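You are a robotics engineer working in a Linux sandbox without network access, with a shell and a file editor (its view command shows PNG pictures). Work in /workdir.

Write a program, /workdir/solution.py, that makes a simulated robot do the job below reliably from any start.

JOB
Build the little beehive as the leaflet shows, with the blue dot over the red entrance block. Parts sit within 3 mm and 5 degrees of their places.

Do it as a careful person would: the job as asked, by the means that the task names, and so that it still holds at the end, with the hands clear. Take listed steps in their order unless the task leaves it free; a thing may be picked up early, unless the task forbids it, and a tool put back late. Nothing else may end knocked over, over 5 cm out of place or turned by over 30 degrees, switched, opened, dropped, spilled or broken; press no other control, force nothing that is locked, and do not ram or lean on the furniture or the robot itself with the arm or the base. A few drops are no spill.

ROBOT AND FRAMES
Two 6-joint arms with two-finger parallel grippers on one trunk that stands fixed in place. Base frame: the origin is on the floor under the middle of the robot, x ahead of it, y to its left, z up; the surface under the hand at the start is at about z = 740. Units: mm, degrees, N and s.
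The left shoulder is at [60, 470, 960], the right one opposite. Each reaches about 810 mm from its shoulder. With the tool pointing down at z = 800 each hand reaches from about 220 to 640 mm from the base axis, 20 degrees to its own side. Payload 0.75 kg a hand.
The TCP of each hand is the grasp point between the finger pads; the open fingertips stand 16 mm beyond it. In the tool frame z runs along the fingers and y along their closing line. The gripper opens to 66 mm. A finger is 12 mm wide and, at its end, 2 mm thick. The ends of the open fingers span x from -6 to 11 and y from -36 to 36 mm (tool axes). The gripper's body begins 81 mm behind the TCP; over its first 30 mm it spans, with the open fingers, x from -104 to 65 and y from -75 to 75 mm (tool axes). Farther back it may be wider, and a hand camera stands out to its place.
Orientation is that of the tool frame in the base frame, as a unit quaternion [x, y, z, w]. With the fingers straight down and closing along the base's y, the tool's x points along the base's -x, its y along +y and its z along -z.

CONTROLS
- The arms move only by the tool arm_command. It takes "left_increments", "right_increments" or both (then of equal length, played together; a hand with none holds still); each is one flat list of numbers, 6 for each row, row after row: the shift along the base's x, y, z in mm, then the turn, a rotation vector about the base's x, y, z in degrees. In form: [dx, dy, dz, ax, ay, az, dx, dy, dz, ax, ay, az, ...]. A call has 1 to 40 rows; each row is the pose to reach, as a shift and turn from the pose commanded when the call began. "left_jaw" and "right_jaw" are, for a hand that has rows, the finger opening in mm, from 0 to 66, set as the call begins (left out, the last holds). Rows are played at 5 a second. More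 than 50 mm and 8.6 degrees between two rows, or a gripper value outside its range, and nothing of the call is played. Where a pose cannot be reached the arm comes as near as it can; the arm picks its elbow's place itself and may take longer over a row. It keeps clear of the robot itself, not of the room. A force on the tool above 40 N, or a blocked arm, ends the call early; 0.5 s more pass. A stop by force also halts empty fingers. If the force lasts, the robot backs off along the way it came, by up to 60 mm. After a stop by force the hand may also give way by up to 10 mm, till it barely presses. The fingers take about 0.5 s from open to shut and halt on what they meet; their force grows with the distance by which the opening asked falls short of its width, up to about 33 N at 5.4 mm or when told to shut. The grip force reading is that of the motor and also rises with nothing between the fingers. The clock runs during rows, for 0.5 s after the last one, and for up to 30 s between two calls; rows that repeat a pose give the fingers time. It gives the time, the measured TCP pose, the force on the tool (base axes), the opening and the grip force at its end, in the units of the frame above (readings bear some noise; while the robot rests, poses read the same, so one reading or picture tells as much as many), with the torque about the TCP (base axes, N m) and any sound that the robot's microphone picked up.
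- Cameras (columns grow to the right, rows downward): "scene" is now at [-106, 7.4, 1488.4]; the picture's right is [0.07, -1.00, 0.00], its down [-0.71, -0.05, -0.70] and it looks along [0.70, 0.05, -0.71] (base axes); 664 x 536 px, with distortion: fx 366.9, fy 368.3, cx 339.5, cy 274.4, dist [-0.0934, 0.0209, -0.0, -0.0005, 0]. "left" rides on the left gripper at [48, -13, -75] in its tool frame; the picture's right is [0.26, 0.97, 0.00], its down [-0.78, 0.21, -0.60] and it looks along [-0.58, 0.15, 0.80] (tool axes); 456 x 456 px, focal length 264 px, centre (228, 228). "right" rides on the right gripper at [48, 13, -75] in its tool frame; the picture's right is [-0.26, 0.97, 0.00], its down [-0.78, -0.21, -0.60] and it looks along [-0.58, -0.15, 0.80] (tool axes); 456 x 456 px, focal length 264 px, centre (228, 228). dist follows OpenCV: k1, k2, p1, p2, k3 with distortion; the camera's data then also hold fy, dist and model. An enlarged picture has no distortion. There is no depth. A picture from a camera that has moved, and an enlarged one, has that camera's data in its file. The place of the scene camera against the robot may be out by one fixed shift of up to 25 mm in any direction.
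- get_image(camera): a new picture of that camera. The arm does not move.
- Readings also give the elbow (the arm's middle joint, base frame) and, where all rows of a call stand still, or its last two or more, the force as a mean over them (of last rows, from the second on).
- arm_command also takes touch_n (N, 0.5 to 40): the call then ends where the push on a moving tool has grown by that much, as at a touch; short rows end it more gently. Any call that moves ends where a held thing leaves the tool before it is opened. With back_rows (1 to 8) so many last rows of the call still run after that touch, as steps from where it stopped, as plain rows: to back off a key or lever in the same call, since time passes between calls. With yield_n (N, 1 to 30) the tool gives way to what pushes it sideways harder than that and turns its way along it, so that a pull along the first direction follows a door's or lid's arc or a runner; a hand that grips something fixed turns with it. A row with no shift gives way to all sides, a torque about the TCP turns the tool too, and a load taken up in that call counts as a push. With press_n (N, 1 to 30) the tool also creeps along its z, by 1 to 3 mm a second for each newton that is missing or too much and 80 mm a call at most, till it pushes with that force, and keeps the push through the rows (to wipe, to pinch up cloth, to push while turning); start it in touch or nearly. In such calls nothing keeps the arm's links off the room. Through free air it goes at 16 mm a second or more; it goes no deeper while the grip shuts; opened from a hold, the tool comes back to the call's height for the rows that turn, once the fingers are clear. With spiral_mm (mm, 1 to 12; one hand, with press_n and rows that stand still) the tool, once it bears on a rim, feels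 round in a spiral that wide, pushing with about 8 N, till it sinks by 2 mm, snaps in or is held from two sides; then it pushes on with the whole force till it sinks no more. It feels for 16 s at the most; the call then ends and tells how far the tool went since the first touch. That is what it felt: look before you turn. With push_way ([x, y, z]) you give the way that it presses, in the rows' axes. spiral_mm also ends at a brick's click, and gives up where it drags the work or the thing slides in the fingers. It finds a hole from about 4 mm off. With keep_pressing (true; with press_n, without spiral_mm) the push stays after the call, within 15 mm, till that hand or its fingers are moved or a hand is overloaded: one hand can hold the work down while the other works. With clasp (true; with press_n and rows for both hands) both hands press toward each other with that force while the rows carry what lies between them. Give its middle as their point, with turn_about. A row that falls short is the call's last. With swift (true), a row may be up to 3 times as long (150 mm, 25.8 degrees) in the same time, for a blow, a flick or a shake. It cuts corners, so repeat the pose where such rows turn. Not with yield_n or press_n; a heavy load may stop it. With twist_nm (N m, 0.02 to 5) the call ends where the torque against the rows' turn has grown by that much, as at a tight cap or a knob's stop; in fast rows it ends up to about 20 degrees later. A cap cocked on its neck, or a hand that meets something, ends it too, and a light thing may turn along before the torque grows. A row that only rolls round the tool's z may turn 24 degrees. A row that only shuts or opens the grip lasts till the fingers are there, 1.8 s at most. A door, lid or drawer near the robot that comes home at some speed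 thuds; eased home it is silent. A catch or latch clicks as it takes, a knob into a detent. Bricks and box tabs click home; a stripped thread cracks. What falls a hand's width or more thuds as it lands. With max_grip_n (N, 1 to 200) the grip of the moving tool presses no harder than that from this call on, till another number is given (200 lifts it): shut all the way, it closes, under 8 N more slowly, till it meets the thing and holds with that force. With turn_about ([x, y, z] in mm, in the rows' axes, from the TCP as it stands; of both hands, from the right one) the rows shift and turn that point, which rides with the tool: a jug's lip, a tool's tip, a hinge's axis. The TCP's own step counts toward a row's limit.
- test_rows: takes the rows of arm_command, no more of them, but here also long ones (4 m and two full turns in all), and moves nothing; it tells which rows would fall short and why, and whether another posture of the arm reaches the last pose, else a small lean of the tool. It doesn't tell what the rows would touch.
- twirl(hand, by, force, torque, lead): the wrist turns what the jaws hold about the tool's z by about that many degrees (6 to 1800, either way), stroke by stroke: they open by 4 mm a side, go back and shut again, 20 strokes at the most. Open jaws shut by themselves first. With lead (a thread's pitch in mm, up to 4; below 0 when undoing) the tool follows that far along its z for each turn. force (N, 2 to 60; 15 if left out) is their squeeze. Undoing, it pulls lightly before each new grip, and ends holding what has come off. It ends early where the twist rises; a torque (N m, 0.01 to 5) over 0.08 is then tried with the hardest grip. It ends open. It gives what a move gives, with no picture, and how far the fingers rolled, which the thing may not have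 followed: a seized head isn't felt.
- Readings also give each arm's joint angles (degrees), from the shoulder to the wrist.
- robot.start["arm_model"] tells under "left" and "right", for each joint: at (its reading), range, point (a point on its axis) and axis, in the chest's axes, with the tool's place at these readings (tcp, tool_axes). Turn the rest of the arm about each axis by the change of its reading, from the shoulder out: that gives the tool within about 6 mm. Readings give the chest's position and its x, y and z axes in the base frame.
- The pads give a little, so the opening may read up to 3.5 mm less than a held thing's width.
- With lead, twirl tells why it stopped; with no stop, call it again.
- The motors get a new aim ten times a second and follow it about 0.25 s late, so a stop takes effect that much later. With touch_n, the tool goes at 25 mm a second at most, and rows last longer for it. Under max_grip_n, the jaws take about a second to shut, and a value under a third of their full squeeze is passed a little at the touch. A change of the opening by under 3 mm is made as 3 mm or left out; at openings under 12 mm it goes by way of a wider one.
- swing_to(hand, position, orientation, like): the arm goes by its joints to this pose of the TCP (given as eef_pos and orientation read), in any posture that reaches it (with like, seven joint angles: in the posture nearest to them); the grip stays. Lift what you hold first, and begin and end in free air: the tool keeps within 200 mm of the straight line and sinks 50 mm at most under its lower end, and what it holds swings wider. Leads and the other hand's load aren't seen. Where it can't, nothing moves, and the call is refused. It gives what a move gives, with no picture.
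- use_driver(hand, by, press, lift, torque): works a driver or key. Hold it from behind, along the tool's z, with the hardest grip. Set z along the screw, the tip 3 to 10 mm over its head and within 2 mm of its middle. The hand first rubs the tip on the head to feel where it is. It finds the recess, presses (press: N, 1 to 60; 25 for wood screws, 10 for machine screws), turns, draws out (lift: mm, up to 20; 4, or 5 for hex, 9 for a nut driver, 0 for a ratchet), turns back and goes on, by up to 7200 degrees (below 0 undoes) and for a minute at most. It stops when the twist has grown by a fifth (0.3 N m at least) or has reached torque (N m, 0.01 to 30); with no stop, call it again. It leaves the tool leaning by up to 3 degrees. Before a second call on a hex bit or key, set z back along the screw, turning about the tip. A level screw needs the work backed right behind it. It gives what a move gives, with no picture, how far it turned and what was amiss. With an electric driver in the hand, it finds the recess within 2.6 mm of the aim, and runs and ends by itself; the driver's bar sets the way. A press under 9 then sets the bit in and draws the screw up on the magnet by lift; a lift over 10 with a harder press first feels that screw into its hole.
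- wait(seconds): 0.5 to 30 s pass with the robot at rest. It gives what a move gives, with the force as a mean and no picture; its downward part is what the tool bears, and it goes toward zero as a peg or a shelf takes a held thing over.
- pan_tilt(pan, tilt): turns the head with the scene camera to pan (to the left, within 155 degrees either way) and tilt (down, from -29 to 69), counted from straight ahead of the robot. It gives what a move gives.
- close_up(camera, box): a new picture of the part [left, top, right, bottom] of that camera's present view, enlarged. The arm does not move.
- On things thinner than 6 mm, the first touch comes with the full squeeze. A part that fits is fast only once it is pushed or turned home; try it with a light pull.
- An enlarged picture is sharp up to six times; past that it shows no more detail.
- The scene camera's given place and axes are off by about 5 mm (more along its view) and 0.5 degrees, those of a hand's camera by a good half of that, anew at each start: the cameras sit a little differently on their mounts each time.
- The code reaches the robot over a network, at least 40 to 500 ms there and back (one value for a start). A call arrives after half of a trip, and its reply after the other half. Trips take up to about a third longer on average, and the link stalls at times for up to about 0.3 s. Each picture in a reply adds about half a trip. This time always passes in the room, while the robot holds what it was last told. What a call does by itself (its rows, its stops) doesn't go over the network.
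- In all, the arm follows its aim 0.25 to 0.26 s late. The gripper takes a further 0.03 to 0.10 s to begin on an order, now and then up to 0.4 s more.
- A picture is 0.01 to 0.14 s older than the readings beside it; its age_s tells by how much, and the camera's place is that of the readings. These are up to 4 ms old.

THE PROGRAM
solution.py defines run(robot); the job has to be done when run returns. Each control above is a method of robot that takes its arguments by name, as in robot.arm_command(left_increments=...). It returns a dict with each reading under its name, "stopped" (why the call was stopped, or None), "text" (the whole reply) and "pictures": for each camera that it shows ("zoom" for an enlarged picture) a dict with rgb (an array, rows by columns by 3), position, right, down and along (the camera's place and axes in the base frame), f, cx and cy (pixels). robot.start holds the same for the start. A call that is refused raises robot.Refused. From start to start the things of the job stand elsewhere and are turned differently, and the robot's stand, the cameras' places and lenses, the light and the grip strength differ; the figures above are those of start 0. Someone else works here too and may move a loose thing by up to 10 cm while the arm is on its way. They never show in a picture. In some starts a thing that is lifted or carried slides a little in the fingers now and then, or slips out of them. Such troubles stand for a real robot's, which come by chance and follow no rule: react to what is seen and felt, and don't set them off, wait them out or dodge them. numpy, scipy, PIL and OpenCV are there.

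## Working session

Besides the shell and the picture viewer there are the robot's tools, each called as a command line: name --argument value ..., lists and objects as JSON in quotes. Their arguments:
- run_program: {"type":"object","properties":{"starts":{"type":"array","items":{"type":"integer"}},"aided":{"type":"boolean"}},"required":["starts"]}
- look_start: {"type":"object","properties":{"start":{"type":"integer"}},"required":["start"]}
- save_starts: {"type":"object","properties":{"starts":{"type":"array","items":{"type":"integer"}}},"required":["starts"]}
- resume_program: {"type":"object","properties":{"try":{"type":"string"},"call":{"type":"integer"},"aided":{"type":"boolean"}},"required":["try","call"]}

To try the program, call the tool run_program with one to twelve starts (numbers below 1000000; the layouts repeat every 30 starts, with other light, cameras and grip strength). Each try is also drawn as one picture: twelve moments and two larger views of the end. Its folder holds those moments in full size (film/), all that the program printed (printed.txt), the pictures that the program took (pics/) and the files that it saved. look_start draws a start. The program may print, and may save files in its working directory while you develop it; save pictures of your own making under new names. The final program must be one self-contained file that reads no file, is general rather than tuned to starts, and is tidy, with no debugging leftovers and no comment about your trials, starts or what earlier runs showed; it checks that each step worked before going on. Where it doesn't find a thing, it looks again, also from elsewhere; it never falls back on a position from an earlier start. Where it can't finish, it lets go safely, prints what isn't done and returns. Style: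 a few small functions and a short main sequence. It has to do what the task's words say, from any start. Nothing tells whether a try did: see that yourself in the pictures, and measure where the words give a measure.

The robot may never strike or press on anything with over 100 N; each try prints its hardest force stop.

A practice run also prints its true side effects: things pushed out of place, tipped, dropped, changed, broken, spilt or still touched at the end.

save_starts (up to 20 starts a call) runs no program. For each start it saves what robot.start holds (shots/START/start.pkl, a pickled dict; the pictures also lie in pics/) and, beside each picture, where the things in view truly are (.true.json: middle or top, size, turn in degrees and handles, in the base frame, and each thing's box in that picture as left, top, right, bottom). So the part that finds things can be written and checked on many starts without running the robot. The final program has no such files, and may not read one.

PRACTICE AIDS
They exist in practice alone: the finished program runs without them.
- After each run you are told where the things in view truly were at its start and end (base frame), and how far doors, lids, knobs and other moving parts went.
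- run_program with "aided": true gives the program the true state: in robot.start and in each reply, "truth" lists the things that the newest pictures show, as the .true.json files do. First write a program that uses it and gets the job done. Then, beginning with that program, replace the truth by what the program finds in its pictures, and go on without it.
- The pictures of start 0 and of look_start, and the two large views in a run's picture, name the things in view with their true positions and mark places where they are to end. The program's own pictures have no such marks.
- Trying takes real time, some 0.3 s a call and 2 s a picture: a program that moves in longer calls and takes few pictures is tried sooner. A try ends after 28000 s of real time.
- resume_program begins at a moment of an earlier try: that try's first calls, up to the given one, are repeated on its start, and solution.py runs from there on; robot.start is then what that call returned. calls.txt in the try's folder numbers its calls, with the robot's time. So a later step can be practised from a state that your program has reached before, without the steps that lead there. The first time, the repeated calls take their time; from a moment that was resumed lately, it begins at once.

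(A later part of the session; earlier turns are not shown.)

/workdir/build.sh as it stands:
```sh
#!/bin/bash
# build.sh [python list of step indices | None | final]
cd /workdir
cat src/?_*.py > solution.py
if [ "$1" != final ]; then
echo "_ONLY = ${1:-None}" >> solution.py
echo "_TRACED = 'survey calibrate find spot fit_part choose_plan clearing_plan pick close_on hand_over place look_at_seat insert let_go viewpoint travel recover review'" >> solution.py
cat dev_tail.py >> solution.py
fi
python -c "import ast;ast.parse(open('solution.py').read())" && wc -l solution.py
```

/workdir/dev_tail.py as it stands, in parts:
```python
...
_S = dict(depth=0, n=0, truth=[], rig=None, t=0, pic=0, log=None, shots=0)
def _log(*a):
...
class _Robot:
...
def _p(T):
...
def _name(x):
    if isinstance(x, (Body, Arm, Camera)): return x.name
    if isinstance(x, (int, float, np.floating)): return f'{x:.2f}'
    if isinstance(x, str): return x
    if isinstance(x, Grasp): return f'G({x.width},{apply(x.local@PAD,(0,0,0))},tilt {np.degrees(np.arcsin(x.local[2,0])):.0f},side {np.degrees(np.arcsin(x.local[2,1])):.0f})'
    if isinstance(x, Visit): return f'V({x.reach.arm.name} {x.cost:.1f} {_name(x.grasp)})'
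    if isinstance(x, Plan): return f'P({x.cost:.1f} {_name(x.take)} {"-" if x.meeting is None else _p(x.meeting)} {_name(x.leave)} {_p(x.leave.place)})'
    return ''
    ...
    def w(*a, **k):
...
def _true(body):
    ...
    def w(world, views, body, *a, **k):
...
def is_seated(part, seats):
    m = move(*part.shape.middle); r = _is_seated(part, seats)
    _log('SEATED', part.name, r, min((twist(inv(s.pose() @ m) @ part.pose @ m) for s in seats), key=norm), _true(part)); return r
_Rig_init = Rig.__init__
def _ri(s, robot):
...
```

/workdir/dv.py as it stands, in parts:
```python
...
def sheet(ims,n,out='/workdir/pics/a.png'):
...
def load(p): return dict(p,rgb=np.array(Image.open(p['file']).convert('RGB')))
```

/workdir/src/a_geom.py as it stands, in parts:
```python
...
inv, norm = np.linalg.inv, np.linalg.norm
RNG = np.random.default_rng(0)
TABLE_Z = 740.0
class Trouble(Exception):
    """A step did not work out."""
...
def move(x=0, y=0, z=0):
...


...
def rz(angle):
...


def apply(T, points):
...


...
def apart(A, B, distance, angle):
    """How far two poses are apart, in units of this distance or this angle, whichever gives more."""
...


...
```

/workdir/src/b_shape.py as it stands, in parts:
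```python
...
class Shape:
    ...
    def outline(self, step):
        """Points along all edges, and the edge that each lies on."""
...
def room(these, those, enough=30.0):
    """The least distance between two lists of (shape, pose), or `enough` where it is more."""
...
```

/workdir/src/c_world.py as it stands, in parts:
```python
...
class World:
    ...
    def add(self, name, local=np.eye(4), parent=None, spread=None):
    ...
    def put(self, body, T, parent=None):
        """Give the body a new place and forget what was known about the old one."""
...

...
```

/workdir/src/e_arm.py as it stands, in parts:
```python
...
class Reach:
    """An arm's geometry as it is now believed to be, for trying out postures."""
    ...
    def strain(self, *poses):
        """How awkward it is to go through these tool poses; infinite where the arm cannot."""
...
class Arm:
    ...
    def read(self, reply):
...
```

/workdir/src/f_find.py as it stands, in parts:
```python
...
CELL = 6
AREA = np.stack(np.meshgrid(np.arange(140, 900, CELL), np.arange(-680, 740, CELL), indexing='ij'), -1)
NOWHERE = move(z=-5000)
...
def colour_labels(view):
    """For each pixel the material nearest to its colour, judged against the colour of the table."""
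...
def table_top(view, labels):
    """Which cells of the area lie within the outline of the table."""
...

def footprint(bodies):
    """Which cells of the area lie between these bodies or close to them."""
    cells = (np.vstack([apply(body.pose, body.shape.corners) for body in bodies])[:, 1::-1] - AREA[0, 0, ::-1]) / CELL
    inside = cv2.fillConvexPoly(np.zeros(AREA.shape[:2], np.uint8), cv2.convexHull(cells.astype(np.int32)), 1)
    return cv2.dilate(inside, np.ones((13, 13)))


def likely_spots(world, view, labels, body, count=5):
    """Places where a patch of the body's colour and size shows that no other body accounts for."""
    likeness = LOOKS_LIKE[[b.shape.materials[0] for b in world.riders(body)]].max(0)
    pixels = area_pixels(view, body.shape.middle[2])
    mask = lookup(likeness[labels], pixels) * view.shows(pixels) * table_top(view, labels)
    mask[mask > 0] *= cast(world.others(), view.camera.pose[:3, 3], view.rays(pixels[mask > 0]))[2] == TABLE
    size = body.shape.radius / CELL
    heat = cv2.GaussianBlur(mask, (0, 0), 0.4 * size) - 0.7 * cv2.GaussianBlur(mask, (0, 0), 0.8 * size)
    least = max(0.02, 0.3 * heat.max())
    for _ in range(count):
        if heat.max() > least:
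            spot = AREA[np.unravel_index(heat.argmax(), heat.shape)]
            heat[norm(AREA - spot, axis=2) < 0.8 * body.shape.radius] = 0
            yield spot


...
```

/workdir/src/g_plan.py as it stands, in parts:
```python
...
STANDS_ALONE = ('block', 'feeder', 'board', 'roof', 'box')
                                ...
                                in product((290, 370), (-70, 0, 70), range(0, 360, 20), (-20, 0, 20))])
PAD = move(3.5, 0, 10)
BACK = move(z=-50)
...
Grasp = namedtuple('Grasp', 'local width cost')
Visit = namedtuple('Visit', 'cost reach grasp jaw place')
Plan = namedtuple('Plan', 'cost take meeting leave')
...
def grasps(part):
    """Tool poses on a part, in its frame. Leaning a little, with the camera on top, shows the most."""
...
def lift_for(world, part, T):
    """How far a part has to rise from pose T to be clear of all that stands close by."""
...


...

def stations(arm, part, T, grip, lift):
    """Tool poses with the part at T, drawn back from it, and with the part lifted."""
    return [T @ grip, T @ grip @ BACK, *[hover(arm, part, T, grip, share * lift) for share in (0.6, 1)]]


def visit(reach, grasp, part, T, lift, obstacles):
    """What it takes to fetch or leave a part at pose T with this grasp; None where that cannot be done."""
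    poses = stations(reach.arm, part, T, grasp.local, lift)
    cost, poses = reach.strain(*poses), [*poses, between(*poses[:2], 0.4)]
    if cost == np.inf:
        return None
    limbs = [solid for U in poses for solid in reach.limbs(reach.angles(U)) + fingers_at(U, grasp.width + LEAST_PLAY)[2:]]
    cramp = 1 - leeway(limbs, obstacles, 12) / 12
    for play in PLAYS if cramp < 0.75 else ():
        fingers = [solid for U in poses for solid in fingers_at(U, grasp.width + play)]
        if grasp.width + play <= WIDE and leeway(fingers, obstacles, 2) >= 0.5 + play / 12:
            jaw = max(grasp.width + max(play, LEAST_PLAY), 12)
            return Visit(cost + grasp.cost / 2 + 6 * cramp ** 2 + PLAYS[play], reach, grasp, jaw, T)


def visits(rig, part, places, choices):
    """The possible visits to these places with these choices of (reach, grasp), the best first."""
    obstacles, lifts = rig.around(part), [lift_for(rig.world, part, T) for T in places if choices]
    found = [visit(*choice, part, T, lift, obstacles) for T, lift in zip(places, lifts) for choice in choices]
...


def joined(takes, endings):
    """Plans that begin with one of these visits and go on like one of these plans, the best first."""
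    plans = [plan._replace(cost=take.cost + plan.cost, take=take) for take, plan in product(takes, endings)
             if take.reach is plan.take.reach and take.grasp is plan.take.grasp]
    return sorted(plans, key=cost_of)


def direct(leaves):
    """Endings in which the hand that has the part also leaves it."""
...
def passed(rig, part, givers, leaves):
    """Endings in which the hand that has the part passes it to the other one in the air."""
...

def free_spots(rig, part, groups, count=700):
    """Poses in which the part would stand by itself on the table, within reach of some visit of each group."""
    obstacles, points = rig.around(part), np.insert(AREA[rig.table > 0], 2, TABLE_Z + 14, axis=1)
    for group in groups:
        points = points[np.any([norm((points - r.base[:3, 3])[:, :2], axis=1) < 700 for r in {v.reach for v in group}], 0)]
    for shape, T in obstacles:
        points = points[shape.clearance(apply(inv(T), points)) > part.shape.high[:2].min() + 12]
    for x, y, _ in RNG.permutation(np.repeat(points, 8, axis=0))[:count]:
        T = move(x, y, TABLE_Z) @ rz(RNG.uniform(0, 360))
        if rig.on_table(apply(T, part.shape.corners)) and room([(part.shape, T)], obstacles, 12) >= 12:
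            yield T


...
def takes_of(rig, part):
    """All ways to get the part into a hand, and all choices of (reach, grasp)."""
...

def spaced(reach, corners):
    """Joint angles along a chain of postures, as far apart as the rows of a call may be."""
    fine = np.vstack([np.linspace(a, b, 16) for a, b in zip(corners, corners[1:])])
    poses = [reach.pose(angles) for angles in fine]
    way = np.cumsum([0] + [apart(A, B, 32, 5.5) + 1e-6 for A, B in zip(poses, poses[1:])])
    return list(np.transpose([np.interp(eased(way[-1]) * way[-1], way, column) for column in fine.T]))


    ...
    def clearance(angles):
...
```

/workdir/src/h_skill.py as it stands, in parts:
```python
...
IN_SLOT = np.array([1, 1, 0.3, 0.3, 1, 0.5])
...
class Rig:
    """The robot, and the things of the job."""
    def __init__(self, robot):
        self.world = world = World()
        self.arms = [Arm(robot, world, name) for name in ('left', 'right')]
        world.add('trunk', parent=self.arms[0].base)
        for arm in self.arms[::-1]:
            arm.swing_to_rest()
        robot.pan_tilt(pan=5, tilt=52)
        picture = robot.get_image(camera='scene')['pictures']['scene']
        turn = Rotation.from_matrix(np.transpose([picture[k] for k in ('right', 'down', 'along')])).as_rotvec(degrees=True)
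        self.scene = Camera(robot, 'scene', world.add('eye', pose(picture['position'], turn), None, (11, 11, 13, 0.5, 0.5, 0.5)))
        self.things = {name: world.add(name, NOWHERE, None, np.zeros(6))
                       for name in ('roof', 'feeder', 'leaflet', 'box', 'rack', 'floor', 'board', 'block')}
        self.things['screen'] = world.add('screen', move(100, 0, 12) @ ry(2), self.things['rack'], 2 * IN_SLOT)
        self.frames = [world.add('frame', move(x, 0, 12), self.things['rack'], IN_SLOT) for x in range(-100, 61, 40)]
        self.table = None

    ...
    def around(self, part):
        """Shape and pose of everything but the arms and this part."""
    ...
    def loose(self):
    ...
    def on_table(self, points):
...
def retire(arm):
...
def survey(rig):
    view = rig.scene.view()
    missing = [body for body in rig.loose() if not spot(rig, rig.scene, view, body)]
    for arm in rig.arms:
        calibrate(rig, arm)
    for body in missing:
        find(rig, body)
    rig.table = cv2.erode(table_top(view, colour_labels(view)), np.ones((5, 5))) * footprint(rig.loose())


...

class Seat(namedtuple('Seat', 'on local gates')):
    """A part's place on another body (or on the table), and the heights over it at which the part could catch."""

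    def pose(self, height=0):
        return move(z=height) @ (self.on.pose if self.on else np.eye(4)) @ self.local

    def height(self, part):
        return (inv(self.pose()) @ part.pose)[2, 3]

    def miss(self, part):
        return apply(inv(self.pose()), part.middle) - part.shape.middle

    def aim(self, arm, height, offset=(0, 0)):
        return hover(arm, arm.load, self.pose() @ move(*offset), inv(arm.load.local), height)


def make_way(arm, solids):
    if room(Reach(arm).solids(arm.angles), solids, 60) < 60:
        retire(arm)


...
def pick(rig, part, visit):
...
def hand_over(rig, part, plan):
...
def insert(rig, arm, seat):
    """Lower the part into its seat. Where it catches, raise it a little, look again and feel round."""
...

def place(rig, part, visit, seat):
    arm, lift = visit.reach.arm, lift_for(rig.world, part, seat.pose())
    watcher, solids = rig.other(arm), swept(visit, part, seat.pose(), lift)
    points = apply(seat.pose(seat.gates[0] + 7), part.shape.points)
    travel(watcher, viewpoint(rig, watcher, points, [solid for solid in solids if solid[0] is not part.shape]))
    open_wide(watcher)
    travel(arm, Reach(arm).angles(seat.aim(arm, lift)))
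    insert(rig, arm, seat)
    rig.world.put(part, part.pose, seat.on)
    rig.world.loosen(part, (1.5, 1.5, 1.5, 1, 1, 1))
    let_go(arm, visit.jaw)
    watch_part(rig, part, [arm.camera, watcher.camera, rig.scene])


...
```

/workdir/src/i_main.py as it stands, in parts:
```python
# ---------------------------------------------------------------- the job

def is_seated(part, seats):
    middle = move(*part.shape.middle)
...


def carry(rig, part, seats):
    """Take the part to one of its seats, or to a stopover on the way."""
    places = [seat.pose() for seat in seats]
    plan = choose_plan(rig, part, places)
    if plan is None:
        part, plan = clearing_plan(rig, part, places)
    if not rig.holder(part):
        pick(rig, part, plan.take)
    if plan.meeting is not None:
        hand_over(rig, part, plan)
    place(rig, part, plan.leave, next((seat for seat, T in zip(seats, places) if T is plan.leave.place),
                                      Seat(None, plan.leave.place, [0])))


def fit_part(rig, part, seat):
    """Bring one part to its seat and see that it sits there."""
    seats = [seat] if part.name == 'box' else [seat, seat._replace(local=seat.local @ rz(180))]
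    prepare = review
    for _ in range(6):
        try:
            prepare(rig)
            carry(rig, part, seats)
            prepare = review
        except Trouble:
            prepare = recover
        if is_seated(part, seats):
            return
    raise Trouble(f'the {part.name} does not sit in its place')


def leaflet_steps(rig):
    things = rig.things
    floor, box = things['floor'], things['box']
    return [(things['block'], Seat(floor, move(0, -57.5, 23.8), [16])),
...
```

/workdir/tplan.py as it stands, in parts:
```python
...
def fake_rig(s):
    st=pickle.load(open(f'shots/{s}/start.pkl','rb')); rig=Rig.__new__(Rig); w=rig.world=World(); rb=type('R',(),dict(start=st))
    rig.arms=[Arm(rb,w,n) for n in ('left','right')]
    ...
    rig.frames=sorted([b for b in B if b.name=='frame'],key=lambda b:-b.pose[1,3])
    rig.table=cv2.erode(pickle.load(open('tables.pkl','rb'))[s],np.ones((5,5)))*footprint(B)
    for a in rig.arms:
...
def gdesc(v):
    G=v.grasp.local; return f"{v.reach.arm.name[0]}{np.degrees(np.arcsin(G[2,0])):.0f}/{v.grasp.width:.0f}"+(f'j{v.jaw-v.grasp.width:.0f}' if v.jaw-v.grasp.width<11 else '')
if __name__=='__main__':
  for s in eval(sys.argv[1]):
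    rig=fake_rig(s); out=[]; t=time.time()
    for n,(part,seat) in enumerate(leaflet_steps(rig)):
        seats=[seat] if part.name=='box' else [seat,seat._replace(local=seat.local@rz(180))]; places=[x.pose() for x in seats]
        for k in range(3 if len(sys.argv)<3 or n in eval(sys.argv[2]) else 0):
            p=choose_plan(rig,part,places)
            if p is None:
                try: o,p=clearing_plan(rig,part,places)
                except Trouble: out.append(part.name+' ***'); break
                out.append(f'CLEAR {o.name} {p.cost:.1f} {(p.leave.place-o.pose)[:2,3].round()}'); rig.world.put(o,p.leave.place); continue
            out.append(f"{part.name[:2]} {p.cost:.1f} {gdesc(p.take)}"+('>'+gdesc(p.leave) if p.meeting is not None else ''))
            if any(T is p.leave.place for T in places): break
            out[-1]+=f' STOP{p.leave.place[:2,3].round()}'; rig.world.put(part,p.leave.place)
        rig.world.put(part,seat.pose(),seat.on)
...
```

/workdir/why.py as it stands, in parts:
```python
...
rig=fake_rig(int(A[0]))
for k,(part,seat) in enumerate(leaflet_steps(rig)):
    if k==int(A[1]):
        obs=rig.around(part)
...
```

```bash
cd /workdir; sort -n o1.txt o2.txt | sed 's/ | /|/g; s#/20>#>#g; s#/8##g; s#/5##g; s#/24##g; s#/18##g; s#/7##g; s#/15##g; s/fr //g'
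```

```text
0 51 bl 5.6 l-20|bo 0.2 l10|sc 5.1 r30>l-40|fe 3.8 r25/4|7.2 r30>l-30j6|4.5 r30>l30j6|3.3 r30>l30|3.4 r20>l40|3.4 r20>l40|bo 2.9 r40|ro 0.7 l30
1 68 bl 0.7 l0|bo 0.7 l-10|sc 1.2 r20|fe 1.1 r-10/4|5.9 r40>l30j6|1.3 r10|1.9 r30|1.1 r20|1.7 r20|bo 0.6 r30|ro 0.9 l30
2 69 bl 0.9 l0|bo 0.2 l20|sc 4.1 r40>l30|fe 6.0 r60/36>l-5/4|4.3 l30|4.7 l40|3.5 r30>l30|3.2 r30>l30|3.1 r30>l30|bo 0.7 l20|ro 0.3 l20
3 59 bl 0.2 l10|bo 0.3 l10|sc 4.9 r30>l-40|fe 6.3 r30/4 STOP[368.  94.]|fe 1.6 l20/4|5.8 r50>l-20j6|4.4 r30>l30j6|3.7 r30>l30|3.5 r30>l30|3.6 r30>l30|bo 1.2 l30|ro 1.2 l40
4 98 bl 0.5 l10|bo 0.3 l0|sc 4.9 r30>l-40|fe 5.1 r30/4 STOP[332. 112.]|fe 0.7 l-10/4|2.8 l20|3.8 l40|3.2 r30>l30|3.3 r20>l40|3.2 r20>l40|bo 0.4 l10|ro 1.2 l-10
5 75 bl 0.3 l10|bo 0.2 l10|sc 5.5 r30>l-40|fe 4.5 r60/36>l0/4|3.7 r30|4.2 r30>l30j6|2.7 r40|3.5 r20>l40|3.5 r20>l40|bo 1.5 r40|ro 0.6 l20
6 65 bl 2.2 l-30|bo 0.1 l10|sc 5.7 r60>l-20|fe 1.7 r20/4|5.2 r40>l30j6|4.5 r40|3.5 r30>l30|3.9 r30>l30|3.9 r30>l30|bo 1.6 r40|ro 0.4 l20
7 63 bl 0.2 l10|bo 0.2 l10|sc 3.1 r30|fe 1.6 r-10/4|7.2 r30>l-30j6|2.0 r30|3.5 r30>l30|2.5 r40|3.8 r20>l40|bo 0.8 r30|ro 0.8 l30
8 79 bl 0.3 l0|bo 0.2 l10|sc 5.6 r30>l-40|fe 4.2 r10/4 STOP[290.  22.]|fe 0.9 l10/4|5.9 r40>l30j6|4.6 r30>l30j6|3.9 r20>l40|4.6 r30>l30|7.7 r-30>l50|bo 2.8 r40|ro 0.8 l10
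9 76 bl 0.2 l0|bo 0.4 l-10|sc 5.1 r50>l20|fe 5.1 r60/36>l0/4|4.1 l30|3.8 r40|3.3 r20>l40|3.4 r20>l40|3.5 r20>l40|bo 1.2 l20|ro 0.7 l20
10 68 bl 0.8 l20|bo 0.4 l-10|sc 5.1 r30>l-40|fe 5.4 r-35/4|2.8 r20|4.0 r30>l30j6|1.1 r20|3.2 r40|1.5 r30|bo 0.6 r30|ro 0.6 l20
11 74 bl 0.7 l10|bo 0.3 l20|sc 4.2 r40>l30|fe 5.4 r-20/36 STOP[308.  76.]|fe 0.9 l10/4|3.0 l20|3.2 l40|3.2 r30>l30|3.2 r30>l30|3.2 r30>l30|bo 1.0 l30|ro 0.5 l20
12 81 bl 1.5 l-20|bo 0.2 l10|sc 2.8 r30|fe 1.1 r-10/4|11.7 r10>l50j6|2.0 r30|3.3 r30>l30|1.9 r40|3.4 r20>l40|bo 0.9 r30|ro 0.7 l20
13 85 bl 0.5 l20|bo 0.1 l10|sc 3.8 r40>l30|fe 5.2 r30/36 STOP[314. 160.]|fe 0.4 l10/4|2.3 l-10|1.3 l20|1.4 l30|1.7 l30|3.6 r30>l30|bo 0.2 l10|ro 0.3 l20
14 97 bl 8.9 l-10/60j6 STOP[500. 154.]|bl 0.5 l-10|bo 0.2 l10|sc 6.5 r30>l-40|fe 1.5 r20/4|5.3 r40>l30j6|4.2 r30>l30j6|3.7 r20>l40|3.7 r20>l40|4.0 r20>l40|bo 2.1 r30|ro 0.5 l20
15 101 bl 10.5 l20/60j6 STOP[320.  58.]|bl 0.2 l10|bo 0.1 l10|sc 5.3 r30>l-40|fe 6.2 r60/36>l0/4|5.0 r40>l30j6|3.7 r40|3.2 r20>l40|2.5 r40|3.8 r40|bo 1.0 l30|ro 1.0 l20
16 74 bl 0.2 l10|bo 0.2 l20|sc 1.3 r-20|fe 1.1 r0/4|4.1 r30|1.6 r10|1.8 r20|1.4 r10|1.7 r-20|bo 0.5 r20|ro 1.0 l30
17 88 bl 0.3 l10|bo 0.3 l0|sc 6.6 r-30>l40|fe 1.9 r20/4|6.4 r50>l20j6|5.3 r30>l30j6|4.3 r20>l40|4.5 r20>l40|frame ***|bo 1.3 r40|ro 0.7 l30
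18 97 bl 14.3 l30/60j6 STOP[548.  70.]|bl 3.8 l20|bo 0.1 l10|sc 4.4 r40>l30|fe 1.2 r-10/4|7.4 r30>l-30j6|3.4 r40|3.3 r30>l30|3.3 r30>l30|3.5 r30>l30|bo 1.6 r30|ro 0.6 l20
19 77 bl 1.2 l0|bo 0.2 l10|sc 6.9 r30>l-40|fe 1.7 r20/4|5.4 r40>l30j6|4.4 r30>l30j6|3.7 r20>l40|3.7 r20>l40|4.0 r20>l40|bo 1.4 l30|ro 0.7 l20
20 82 bl 0.7 l10|bo 0.1 l10|sc 3.6 r40>l30|fe 5.1 r20/36 STOP[422.  28.]|fe 0.7 l10/4|3.7 l20|2.0 l30|2.0 l40|2.1 l40|3.4 r30>l30|bo 0.3 l10|ro 0.5 l20
21 72 bl 5.2 l20|bo 0.1 l10|sc 4.0 r40>l30|fe 1.7 r20/4|6.8 l40|4.0 r30>l30j6|3.3 r30>l30|3.2 r30>l30|3.3 r30>l30|bo 1.3 l-20|ro 0.4 l20
22 56 bl 0.3 l20|box ***|sc 6.0 r30>l-40|fe 1.8 r20/4|7.0 r30>l-30j6|4.8 r30>l30j6|3.4 r20>l40|3.5 r20>l40|3.5 r20>l40|bo 3.6 r40|ro 1.1 l40
23 80 bl 0.3 l20|bo 0.2 l10|sc 4.8 r30>l-40|fe 4.7 r10/4 STOP[284.  40.]|fe 0.8 l10/4|4.2 r30|4.1 r30>l30j6|1.7 r40|3.2 r20>l40|2.3 r40|bo 1.8 l30|ro 0.8 l20
24 63 bl 0.3 l10|bo 0.2 l10|sc 5.0 r30>l-40|fe 5.0 r60/36>l0/4|6.0 r40>l30j6|4.1 r30>l30j6|3.8 r20>l40|3.3 r20>l40|3.5 r20>l40|bo 3.4 r-50|ro 0.6 l30
25 50 bl 0.4 l10|bo 1.5 l10|sc 6.1 r30>l-40|fe 3.6 r25/4|6.7 r40>l30j6|4.7 r30>l30j6|3.4 r30>l30|3.5 r20>l40|3.6 r20>l40|bo 3.8 l40|ro 1.5 l40
26 72 bl 0.4 r10|bo 0.3 l20|sc 0.9 r20|fe 1.5 r20/4|5.5 r40>l30j6|1.2 r10|2.4 r40|1.1 r20|1.8 r20|bo 0.5 r30|ro 0.8 l30
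27 92 bl 0.4 l10|bo 0.5 l20|sc 3.6 r40>l30|fe 4.5 r20/36 STOP[290.  88.]|fe 0.4 l0/4|3.9 l20|2.3 l30|2.3 l40|3.1 r30>l30|3.2 r30>l30|bo 0.5 l20|ro 0.6 l20
28 64 bl 0.2 l10|bo 0.2 l10|sc 4.9 r40>l30|fe 1.5 r20/4|7.2 r30>l-30j6|4.1 r30>l30j6|3.3 r30>l30|3.4 r30>l30|3.6 r30>l30|bo 2.1 r40|ro 0.6 l30
29 74 bl 0.9 l0|bo 0.2 l10|sc 5.0 r30>l-40|fe 0.5 l10/4|5.1 r40>l30j6|4.0 r30>l30j6|3.4 r30>l30|3.3 r20>l40|3.5 r20>l40|bo 1.7 l30|ro 0.8 l20
```

```bash
cd /workdir && python why.py 22 1 take leave | cut -c1-170; python - <<'EOF'
import sys; sys.argv=['x']; __name__='x'; exec(open('/workdir/tplan.py').read())
rig=fake_rig(22); part=rig.things['box']; takes,ch=takes_of(rig,part); print(len(takes)); sp=list(free_spots(rig,part,[takes])); print(len(sp),[T[:2,3].round() for T in sp][:10])
im=np.dstack([pickle.load(open('tables.pkl','rb'))[22]*120,rig.table*200,footprint(rig.loose())*200]).astype(np.uint8)[::-1,::-1]
sheet([cv2.resize(im,None,fx=3,fy=3),np.array(Image.open('shots/22/pics/000_scene.png').convert('RGB'))],2)
EOF
```

```text
take l 7.2 [  4. -61.  95.] tilt -40 strain 0.9 [0.9, 0.8, 0.8, 0.7] [ -6.  47.  68.  20.  27. -32.] | 30.0 cuff/block | 30.0 finger+/block
take l 7.2 [  4. -61.  95.] tilt -30 strain 0.7 [0.6, 0.3, 0.6, 0.6] [ -5.  52.  55.   8.  44. -20.] | 30.0 cuff/block | 30.0 finger+/block
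take l 7.2 [  4. -61.  95.] tilt -20 strain inf [3.1, 1.3, 3.3, inf] [ -4.  62.  31.   2.  66. -14.] | 30.0 cuff/block | 30.0 finger+/block
take l 7.2 [  4. -61.  95.] tilt 20 strain 2.9 [2.6, 1.5, 2.7, 2.8] [ -4.  59.  37.   2.  62. 165.] | 30.0 cuff/block | 30.0 finger+/block
take l 7.2 [  4. -61.  95.] tilt 30 strain 0.8 [0.7, 0.5, 0.7, 0.7] [ -5.  50.  58.   8.  42. 160.] | 30.0 cuff/block | 30.0 finger+/block
take l 7.2 [  4. -61.  95.] tilt 40 strain 1.0 [1.0, 0.9, 0.9, 0.8] [ -6.  46.  70.  21.  25. 147.] | 30.0 cuff/block | 30.0 finger+/block
take l 7.2 [ 4. 61. 95.] tilt -40 strain 1.5 [1.4, 0.5, 1.4, 1.3] [-18.  59.  45.  23.  42. -41.] | 30.0 cuff/block | 30.0 finger+/block
take l 7.2 [ 4. 61. 95.] tilt 40 strain 1.3 [1.2, 0.5, 1.1, 1.1] [-18.  57.  48.  24.  40. 138.] | 30.0 cuff/block | 30.0 finger+/block
leave l 7.2 [  4. -61.  95.] tilt -10 strain inf [1.5, inf, 1.9, 2.4] [ -49.   53.   39.    4.   93. -131.] | 30.0 cuff/block | 30.0 finger+/block
leave l 7.2 [  4. -61.  95.] tilt 0 strain 0.8 [0.5, 0.8, 0.6, 0.7] [ -47.   45.   53.   -3.   79. -128.] | 30.0 cuff/block | 30.0 finger+/block
leave l 7.2 [  4. -61.  95.] tilt 10 strain 0.3 [0.2, 0.3, 0.2, 0.3] [ -44.   40.   64.  -12.   68. -123.] | 30.0 cuff/block | 30.0 finger+/block
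leave l 7.2 [  4. -61.  95.] tilt 20 strain 0.2 [0.1, 0.1, 0.1, 0.1] [ -40.   36.   73.  -22.   59. -114.] | 30.0 cuff/block | 30.0 finger+/block
leave l 7.2 [  4. -61.  95.] tilt 30 strain 0.1 [0.1, 0.1, 0.1, 0.1] [ -37.   34.   80.  -35.   52. -103.] | 30.0 cuff/block | 30.0 finger+/block
leave l 7.2 [  4. -61.  95.] tilt 40 strain 0.1 [0.1, 0.1, 0.1, 0.1] [-34.  33.  86. -51.  49. -88.] | 30.0 cuff/block | 30.0 finger+/block
leave l 7.2 [  4. -61.  95.] tilt -40 strain 0.1 [0.1, 0.1, 0.1, 0.1] [-35.  33.  85. -50.  49.  91.] | 30.0 cuff/block | 30.0 finger+/block
leave l 7.2 [  4. -61.  95.] tilt -30 strain 0.1 [0.1, 0.1, 0.1, 0.1] [-38.  34.  79. -35.  53.  76.] | 30.0 cuff/block | 30.0 finger+/block
leave l 7.2 [  4. -61.  95.] tilt -20 strain 0.2 [0.1, 0.1, 0.1, 0.2] [-41.  37.  71. -22.  60.  65.] | 30.0 cuff/block | 30.0 finger+/block
leave l 7.2 [  4. -61.  95.] tilt -10 strain 0.3 [0.2, 0.3, 0.3, 0.3] [-44.  41.  62. -12.  69.  56.] | 30.0 cuff/block | 30.0 finger+/block
leave l 7.2 [  4. -61.  95.] tilt 0 strain 1.0 [0.6, 1.0, 0.7, 0.8] [-47.  47.  51.  -3.  81.  51.] | 30.0 cuff/block | 30.0 finger+/block
leave l 7.2 [  4. -61.  95.] tilt 10 strain inf [1.9, inf, 2.6, inf] [-50.  55.  35.   4.  95.  49.] | 30.0 cuff/block | 30.0 finger+/block
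leave l 7.2 [ 4. 61. 95.] tilt 40 strain 2.6 [2.0, 1.2, 2.2, 2.5] [ -29.   59.   37.  -42.   69. -102.] | 30.0 cuff/block | 30.0 finger+/block
leave l 7.2 [ 4. 61. 95.] tilt -40 strain 3.3 [2.4, 1.4, 2.7, 3.2] [-29.  60.  34. -42.  70.  77.] | 30.0 cuff/block | 30.0 finger+/block
leave r 7.2 [  4. -61.  95.] tilt -40 strain 0.5 [0.4, 0.2, 0.4, 0.4] [ 50.  48.  59.  34.  46. -53.] | 30.0 cuff/block | 30.0 finger+/block
leave r 7.2 [  4. -61.  95.] tilt -30 strain 1.5 [1.1, 0.6, 1.3, 1.5] [ 52.  54.  43.  21.  61. -40.] | 30.0 cuff/block | 30.0 finger+/block
leave r 7.2 [  4. -61.  95.] tilt 30 strain 1.1 [0.8, 0.5, 0.9, 1.1] [ 51.  52.  47.  22.  59. 139.] | 30.0 cuff/block | 30.0 finger+/block
leave r 7.2 [  4. -61.  95.] tilt 40 strain 0.4 [0.4, 0.2, 0.4, 0.4] [ 50.  47.  61.  35.  45. 126.] | 30.0 cuff/block | 30.0 finger+/block
7
0 []
```

View /workdir/pics/a.png

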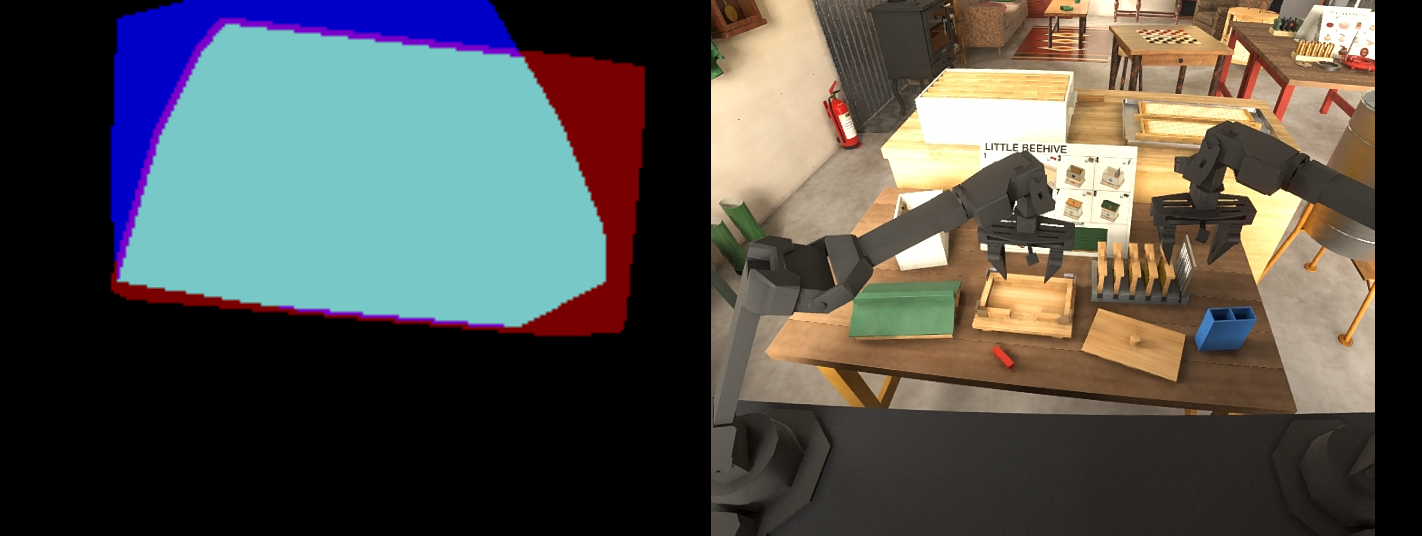

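```bash
cd /workdir && python - <<'EOF'
p='/workdir/src/h_skill.py'; s=open(p).read()
a=s.index("class Seat("); b=s.index("def make_way"); seat=s[a:b]; s=s[:a]+s[b:]
s=s.replace("""    rig.table = cv2.erode(table_top(view, colour_labels(view)), np.ones((5, 5))) * footprint(rig.loose())
""","""    rig.table = safe_ground(table_top(view, colour_labels(view)), rig.loose())
""")
s=s.replace("""def place(rig, part, visit, seat):
    arm, lift = visit.reach.arm, lift_for(rig.world, part, seat.pose())
""","""def place(rig, part, visit):
    arm, seat, lift = visit.reach.arm, visit.seat, lift_for(rig.world, part, visit.seat.pose())
""")
open(p,'w').write(s)
p='/workdir/src/f_find.py'; s=open(p).read()
a=s.index("def footprint"); b=s.index("def likely_spots")
s=s[:a]+'''def safe_ground(top, bodies):
    """The cells between these bodies, and those close to them that lie well within the table's outline."""
    cells = (np.vstack([apply(body.pose, body.shape.corners) for body in bodies])[:, 1::-1] - AREA[0, 0, ::-1]) / CELL
    inside = cv2.fillConvexPoly(np.zeros_like(top), cv2.convexHull(cells.astype(np.int32)), 1)
    return inside | cv2.dilate(inside, np.ones((17, 17))) & cv2.erode(top, np.ones((7, 7)))


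'''+s[b:]
open(p,'w').write(s)
p='/workdir/src/g_plan.py'; s=open(p).read()
s=s.replace("def stations(",seat+"def stations(")
s=s.replace('''def visit(reach, grasp, part, T, lift, obstacles):
    """What it takes to fetch or leave a part at pose T with this grasp; None where that cannot be done."""
    poses = stations(reach.arm, part, T, grasp.local, lift)''','''def visit(reach, grasp, part, seat, lift, obstacles):
    """What it takes to fetch or leave a part at a seat with this grasp; None where that cannot be done."""
    poses = stations(reach.arm, part, seat.pose(), grasp.local, lift)''').replace("reach, grasp, jaw, T)","reach, grasp, jaw, seat)").replace("jaw place'","jaw seat'")
a=s.index("def visits("); b=s.index("def joined")
s=s[:a]+'''def visits(rig, part, seats, choices):
    """The possible visits to these seats with these choices of (reach, grasp), the best first."""
    obstacles, lifts = rig.around(part), [lift_for(rig.world, part, seat.pose()) for seat in seats if choices]
    found = [visit(*choice, part, seat, lift, obstacles) for seat, lift in zip(seats, lifts) for choice in choices]
    return sorted(filter(None, found), key=cost_of)


'''+s[b:]
a=s.index("def free_spots"); b=s.index("def spaced")
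s=s[:a]+'''def free_seats(rig, part, groups, count=1000):
    """Empty slots of the rack for a frame, else free spots of the table within reach of some visit of each group."""
    obstacles, points = rig.around(part), np.insert(AREA[rig.table > 0], 2, TABLE_Z + 14, axis=1)
    for seat in [Seat(rig.things['rack'], T, [18]) for T in FRAME_SLOTS if part.name == 'frame']:
        if all(norm(seat.miss(frame)) > 25 for frame in rig.frames):
            yield seat
    for group in groups:
        points = points[np.any([norm((points - r.base[:3, 3])[:, :2], axis=1) < 700 for r in {v.reach for v in group}], 0)]
    for shape, T in obstacles:
        points = points[shape.clearance(apply(inv(T), points)) > part.shape.high[:2].min() + 12]
    for x, y, _ in RNG.permutation(np.repeat(points, 8, axis=0))[:count * (part.name in STANDS_ALONE)]:
        T = move(x, y, TABLE_Z) @ rz(RNG.uniform(0, 360))
        if rig.on_table(apply(T, 0.7 * part.shape.corners)) and room([(part.shape, T)], obstacles, 12) >= 12:
            yield Seat(None, T, [0])


def visits_like(rig, part, seat, some):
    """Visits to a seat with the three grasps among these visits that suit it best."""
    costs = np.array([v.cost + v.reach.strain(seat.pose() @ v.grasp.local) for v in some])
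    return visits(rig, part, [seat], [(some[k].reach, some[k].grasp) for k in costs.argsort()[:3] if costs[k] < np.inf])


def stopovers(rig, part, takes, endings):
    """Plans that first set the part down where it can be taken as one of the endings needs it."""
    onward = [plan.take._replace(cost=plan.cost) for plan in endings]
    for seat in free_seats(rig, part, (takes, onward)) if endings else ():
        for rest in joined(visits_like(rig, part, seat, onward), endings)[:1]:
            for plan in joined(takes, direct(visits_like(rig, part, seat, takes)))[:1]:
                yield plan._replace(cost=plan.cost + rest.cost + 3)


def takes_of(rig, part):
    """All ways to get the part into a hand, and all choices of (reach, grasp)."""
    reaches, holder = {arm: Reach(arm) for arm in rig.arms}, rig.holder(part)
    choices = list(product(reaches.values(), grasps(part)))
    if not holder:
        return visits(rig, part, [Seat(None, part.pose, [])], choices), choices
    held = reaches[holder], Grasp(inv(part.local), holder.opening + 1, 0)
    return [Visit(0, *held, None, None)], choices + [held]


def choose_plan(rig, part, seats):
    """The best way to bring a part to one of these seats, or else a step nearer to that; None if there is none."""
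    takes, choices = takes_of(rig, part)
    leaves, grips = visits(rig, part, seats, choices), [Visit(0, *choice, None, None) for choice in choices]
    plans = joined(takes, direct(leaves))
    for worth, more in ((4, lambda: joined(takes, islice(passed(rig, part, takes, leaves), 6))),
                        (6, lambda: stopovers(rig, part, takes, direct(leaves))),
                        (9, lambda: stopovers(rig, part, takes, list(passed(rig, part, grips, leaves))))):
        if takes and all(plan.cost > worth for plan in plans):
            plans += islice(more(), 25)
    return min(plans, key=cost_of, default=None)


def clearing_plan(rig, part, seats):
    """Another part that stands in the way of this one, and a plan that sets it aside."""
    wanted = [(part.shape, T) for T in (part.pose, seats[0].pose())]
    for other in (rig.things[name] for name in STANDS_ALONE):
        there, gap = other.local, room([(other.shape, other.pose)], wanted, 200)
        if other is not part and other.parent is None and gap < 200:
            other.local = NOWHERE
            helps, other.local = choose_plan(rig, part, seats), there
            takes, plans = takes_of(rig, other)[0] if helps else [], []
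            for seat in free_seats(rig, other, [takes]) if takes else ():
                if room([(other.shape, seat.pose())], wanted, 300) > gap + 60:
                    plans += joined(takes, direct(visits_like(rig, other, seat, takes)))
            if plans:
                return other, min(plans, key=lambda plan: plan.cost + apart(there, plan.leave.seat.pose(), 200, 90))
    raise Trouble(f'no hand can bring the {part.name} to its place')


'''+s[b:]
s=s.replace("PAD = move(3.5","FRAME_SLOTS = [move(x, 0, 12) for x in range(-100, 61, 40)]\nPAD = move(3.5")
open(p,'w').write(s)
p='/workdir/src/h_skill.py'; s=open(p).read()
s=s.replace("[world.add('frame', move(x, 0, 12), self.things['rack'], IN_SLOT) for x in range(-100, 61, 40)]","[world.add('frame', T, self.things['rack'], IN_SLOT) for T in FRAME_SLOTS]")
open(p,'w').write(s)

open('/workdir/src/i_main.py','w').write('''# ---------------------------------------------------------------- the job

def is_seated(part, seats):
    middle = move(*part.shape.middle)
    return any(part.parent is seat.on and apart(seat.pose() @ middle, part.pose @ middle, 2.3, 3.5) < 1 for seat in seats)


def handiest(rig, parts, seats):
    """Of some like parts the one to take next, and the plan for it."""
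    options = []
    for part in [part for part in parts if part.parent is not rig.things['rack']][:1] or parts:
        if all(plan.cost > 5.5 for _, plan in options):
            options += [(part, plan) for plan in [choose_plan(rig, part, seats)] if plan]
    return min(options, key=lambda option: option[1].cost) if options else clearing_plan(rig, part, seats)


def carry(rig, part, plan):
    if not rig.holder(part):
        pick(rig, part, plan.take)
    if plan.meeting is not None:
        hand_over(rig, part, plan)
    place(rig, part, plan.leave)


def fit_part(rig, parts, seat):
    """Bring one of these like parts to the seat, see that it sits there and strike it off the list."""
    seats = [seat] if parts[0].name == 'box' else [seat, seat._replace(local=seat.local @ rz(180))]
    prepare = review
    for _ in range(6):
        try:
            prepare(rig)
            carry(rig, *handiest(rig, parts, seats))
            prepare = review
        except Trouble:
            prepare = recover
        for part in parts:
            if is_seated(part, seats):
                return parts.remove(part)
    raise Trouble(f'the {parts[0].name} does not sit in its place')


def leaflet_steps(rig):
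    things, frames = {name: [body] for name, body in rig.things.items()}, list(rig.frames)
    floor, box = rig.things['floor'], rig.things['box']
    return [(things['block'], Seat(floor, move(0, -57.5, 23.8), [16])),
            (things['box'], Seat(floor, move(z=39.7), [12])),
            (things['screen'], Seat(box, move(50, 0, -16), [110, 84])),
            (things['feeder'], Seat(box, move(74.5, 0, -16), [126, 100])),
            *[(frames, Seat(box, move(x, 0, 5.8), [26, 7])) for x in (-80, 32, -52, 4, -24)],
            (things['board'], Seat(box, move(z=105), [5])),
            (things['roof'], Seat(box, move(z=95), [20]))]


def run(robot):
    rig = Rig(robot)
    survey(rig)
    for parts, seat in leaflet_steps(rig):
        fit_part(rig, parts, seat)
    for arm in rig.arms:
        retire(arm)
''')
p='/workdir/tplan.py'; s=open(p).read()
a=s.index("if __name__")
s=s[:a]+'''if __name__=='__main__':
  for s in eval(sys.argv[1]):
    rig=fake_rig(s); out=[]; t=time.time()
    for n,(parts,seat) in enumerate(leaflet_steps(rig)):
        seats=[seat] if parts[0].name=='box' else [seat,seat._replace(local=seat.local@rz(180))]; part=parts[0]
        for k in range(3 if len(sys.argv)<3 or n in eval(sys.argv[2]) else 0):
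            try: o,p=handiest(rig,parts,seats)
            except Trouble: out.append(part.name+' ***'); break
            out.append(f"{o.name[:2]} {p.cost:.1f} {gdesc(p.take)}"+('>'+gdesc(p.leave) if p.meeting is not None else ''))
            if any(x is p.leave.seat for x in seats): part=o; break
            out[-1]+=f' STOP{p.leave.seat.pose()[:2,3].round()}'; rig.world.put(o,p.leave.seat.pose(),p.leave.seat.on)
        rig.world.put(part,seat.pose(),seat.on); parts.remove(part)
    print(s,round(time.time()-t),'|'.join(out),flush=True)
'''
s=s.replace("cv2.erode(pickle.load(open('tables.pkl','rb'))[s],np.ones((5,5)))*footprint(B)","safe_ground(pickle.load(open('tables.pkl','rb'))[s],B)\n    for f in rig.frames: w.put(f,f.pose,rig.things['rack'])")
open(p,'w').write(s)
p='/workdir/why.py'; s=open(p).read()
s=s.replace("for k,(part,seat) in enumerate(leaflet_steps(rig)):\n","for k,(parts,seat) in enumerate(leaflet_steps(rig)):\n    part=parts.pop(0)\n"); open(p,'w').write(s)
p='/workdir/dev_tail.py'; s=open(p).read()
s=s.replace("_p(x.leave.place)","_p(x.leave.seat.pose())").replace("    _log('SEATED',","    if part.parent is not _S['rig'].things['rack']: _log('SEATED',").replace("key=norm), _true(part)); return r","key=norm), _true(part))\n    return r").replace("    if isinstance(x, str): return x\n","    if isinstance(x, str): return x\n    if isinstance(x, list) and x and isinstance(x[0], Body): return x[0].name\n")
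open(p,'w').write(s)
EOF
./build.sh final; python undef.py; ./build.sh None
(python tplan.py "[22,17]" "[1,4,5,6,7,8]" > o1.txt 2>&1 & python tplan.py "[8,12]" "[4,5,6,7,8]" > o2.txt 2>&1; wait); sort -n o1.txt o2.txt
```

```text
1491 solution.py
undefined {}
unused ['run']
1628 solution.py
8 75 fr 6.1 r40/20>l30/8j6|fr 4.6 r30/20>l30/8j6|fr 3.7 r20/20>l40/8|fr 4.3 r20/20>l40/8|fr 6.4 r30/20>l30/8
12 57 fr 5.1 r40/20>l30/8j6|fr 2.4 r30/8|fr 3.3 r20/20>l40/8|fr 2.3 r40/8|fr 3.5 r20/20>l40/8
17 68 bo 0.3 l0/7|fr 6.5 r50/20>l20/8j6|fr 5.1 r30/20>l30/8j6|fr 4.3 r20/20>l40/8|fr 4.5 r20/20>l40/8|fr 7.5 r30/20>l30/8
22 39 bo 5.2 l30/7 STOP[644. 394.]|bo 0.6 l20/7|fr 5.1 r40/20>l30/8j6|fr 5.3 r20/20>l40/8j6|fr 3.4 r30/20>l30/8|fr 3.5 r20/20>l40/8|fr 3.5 r20/20>l40/8
```

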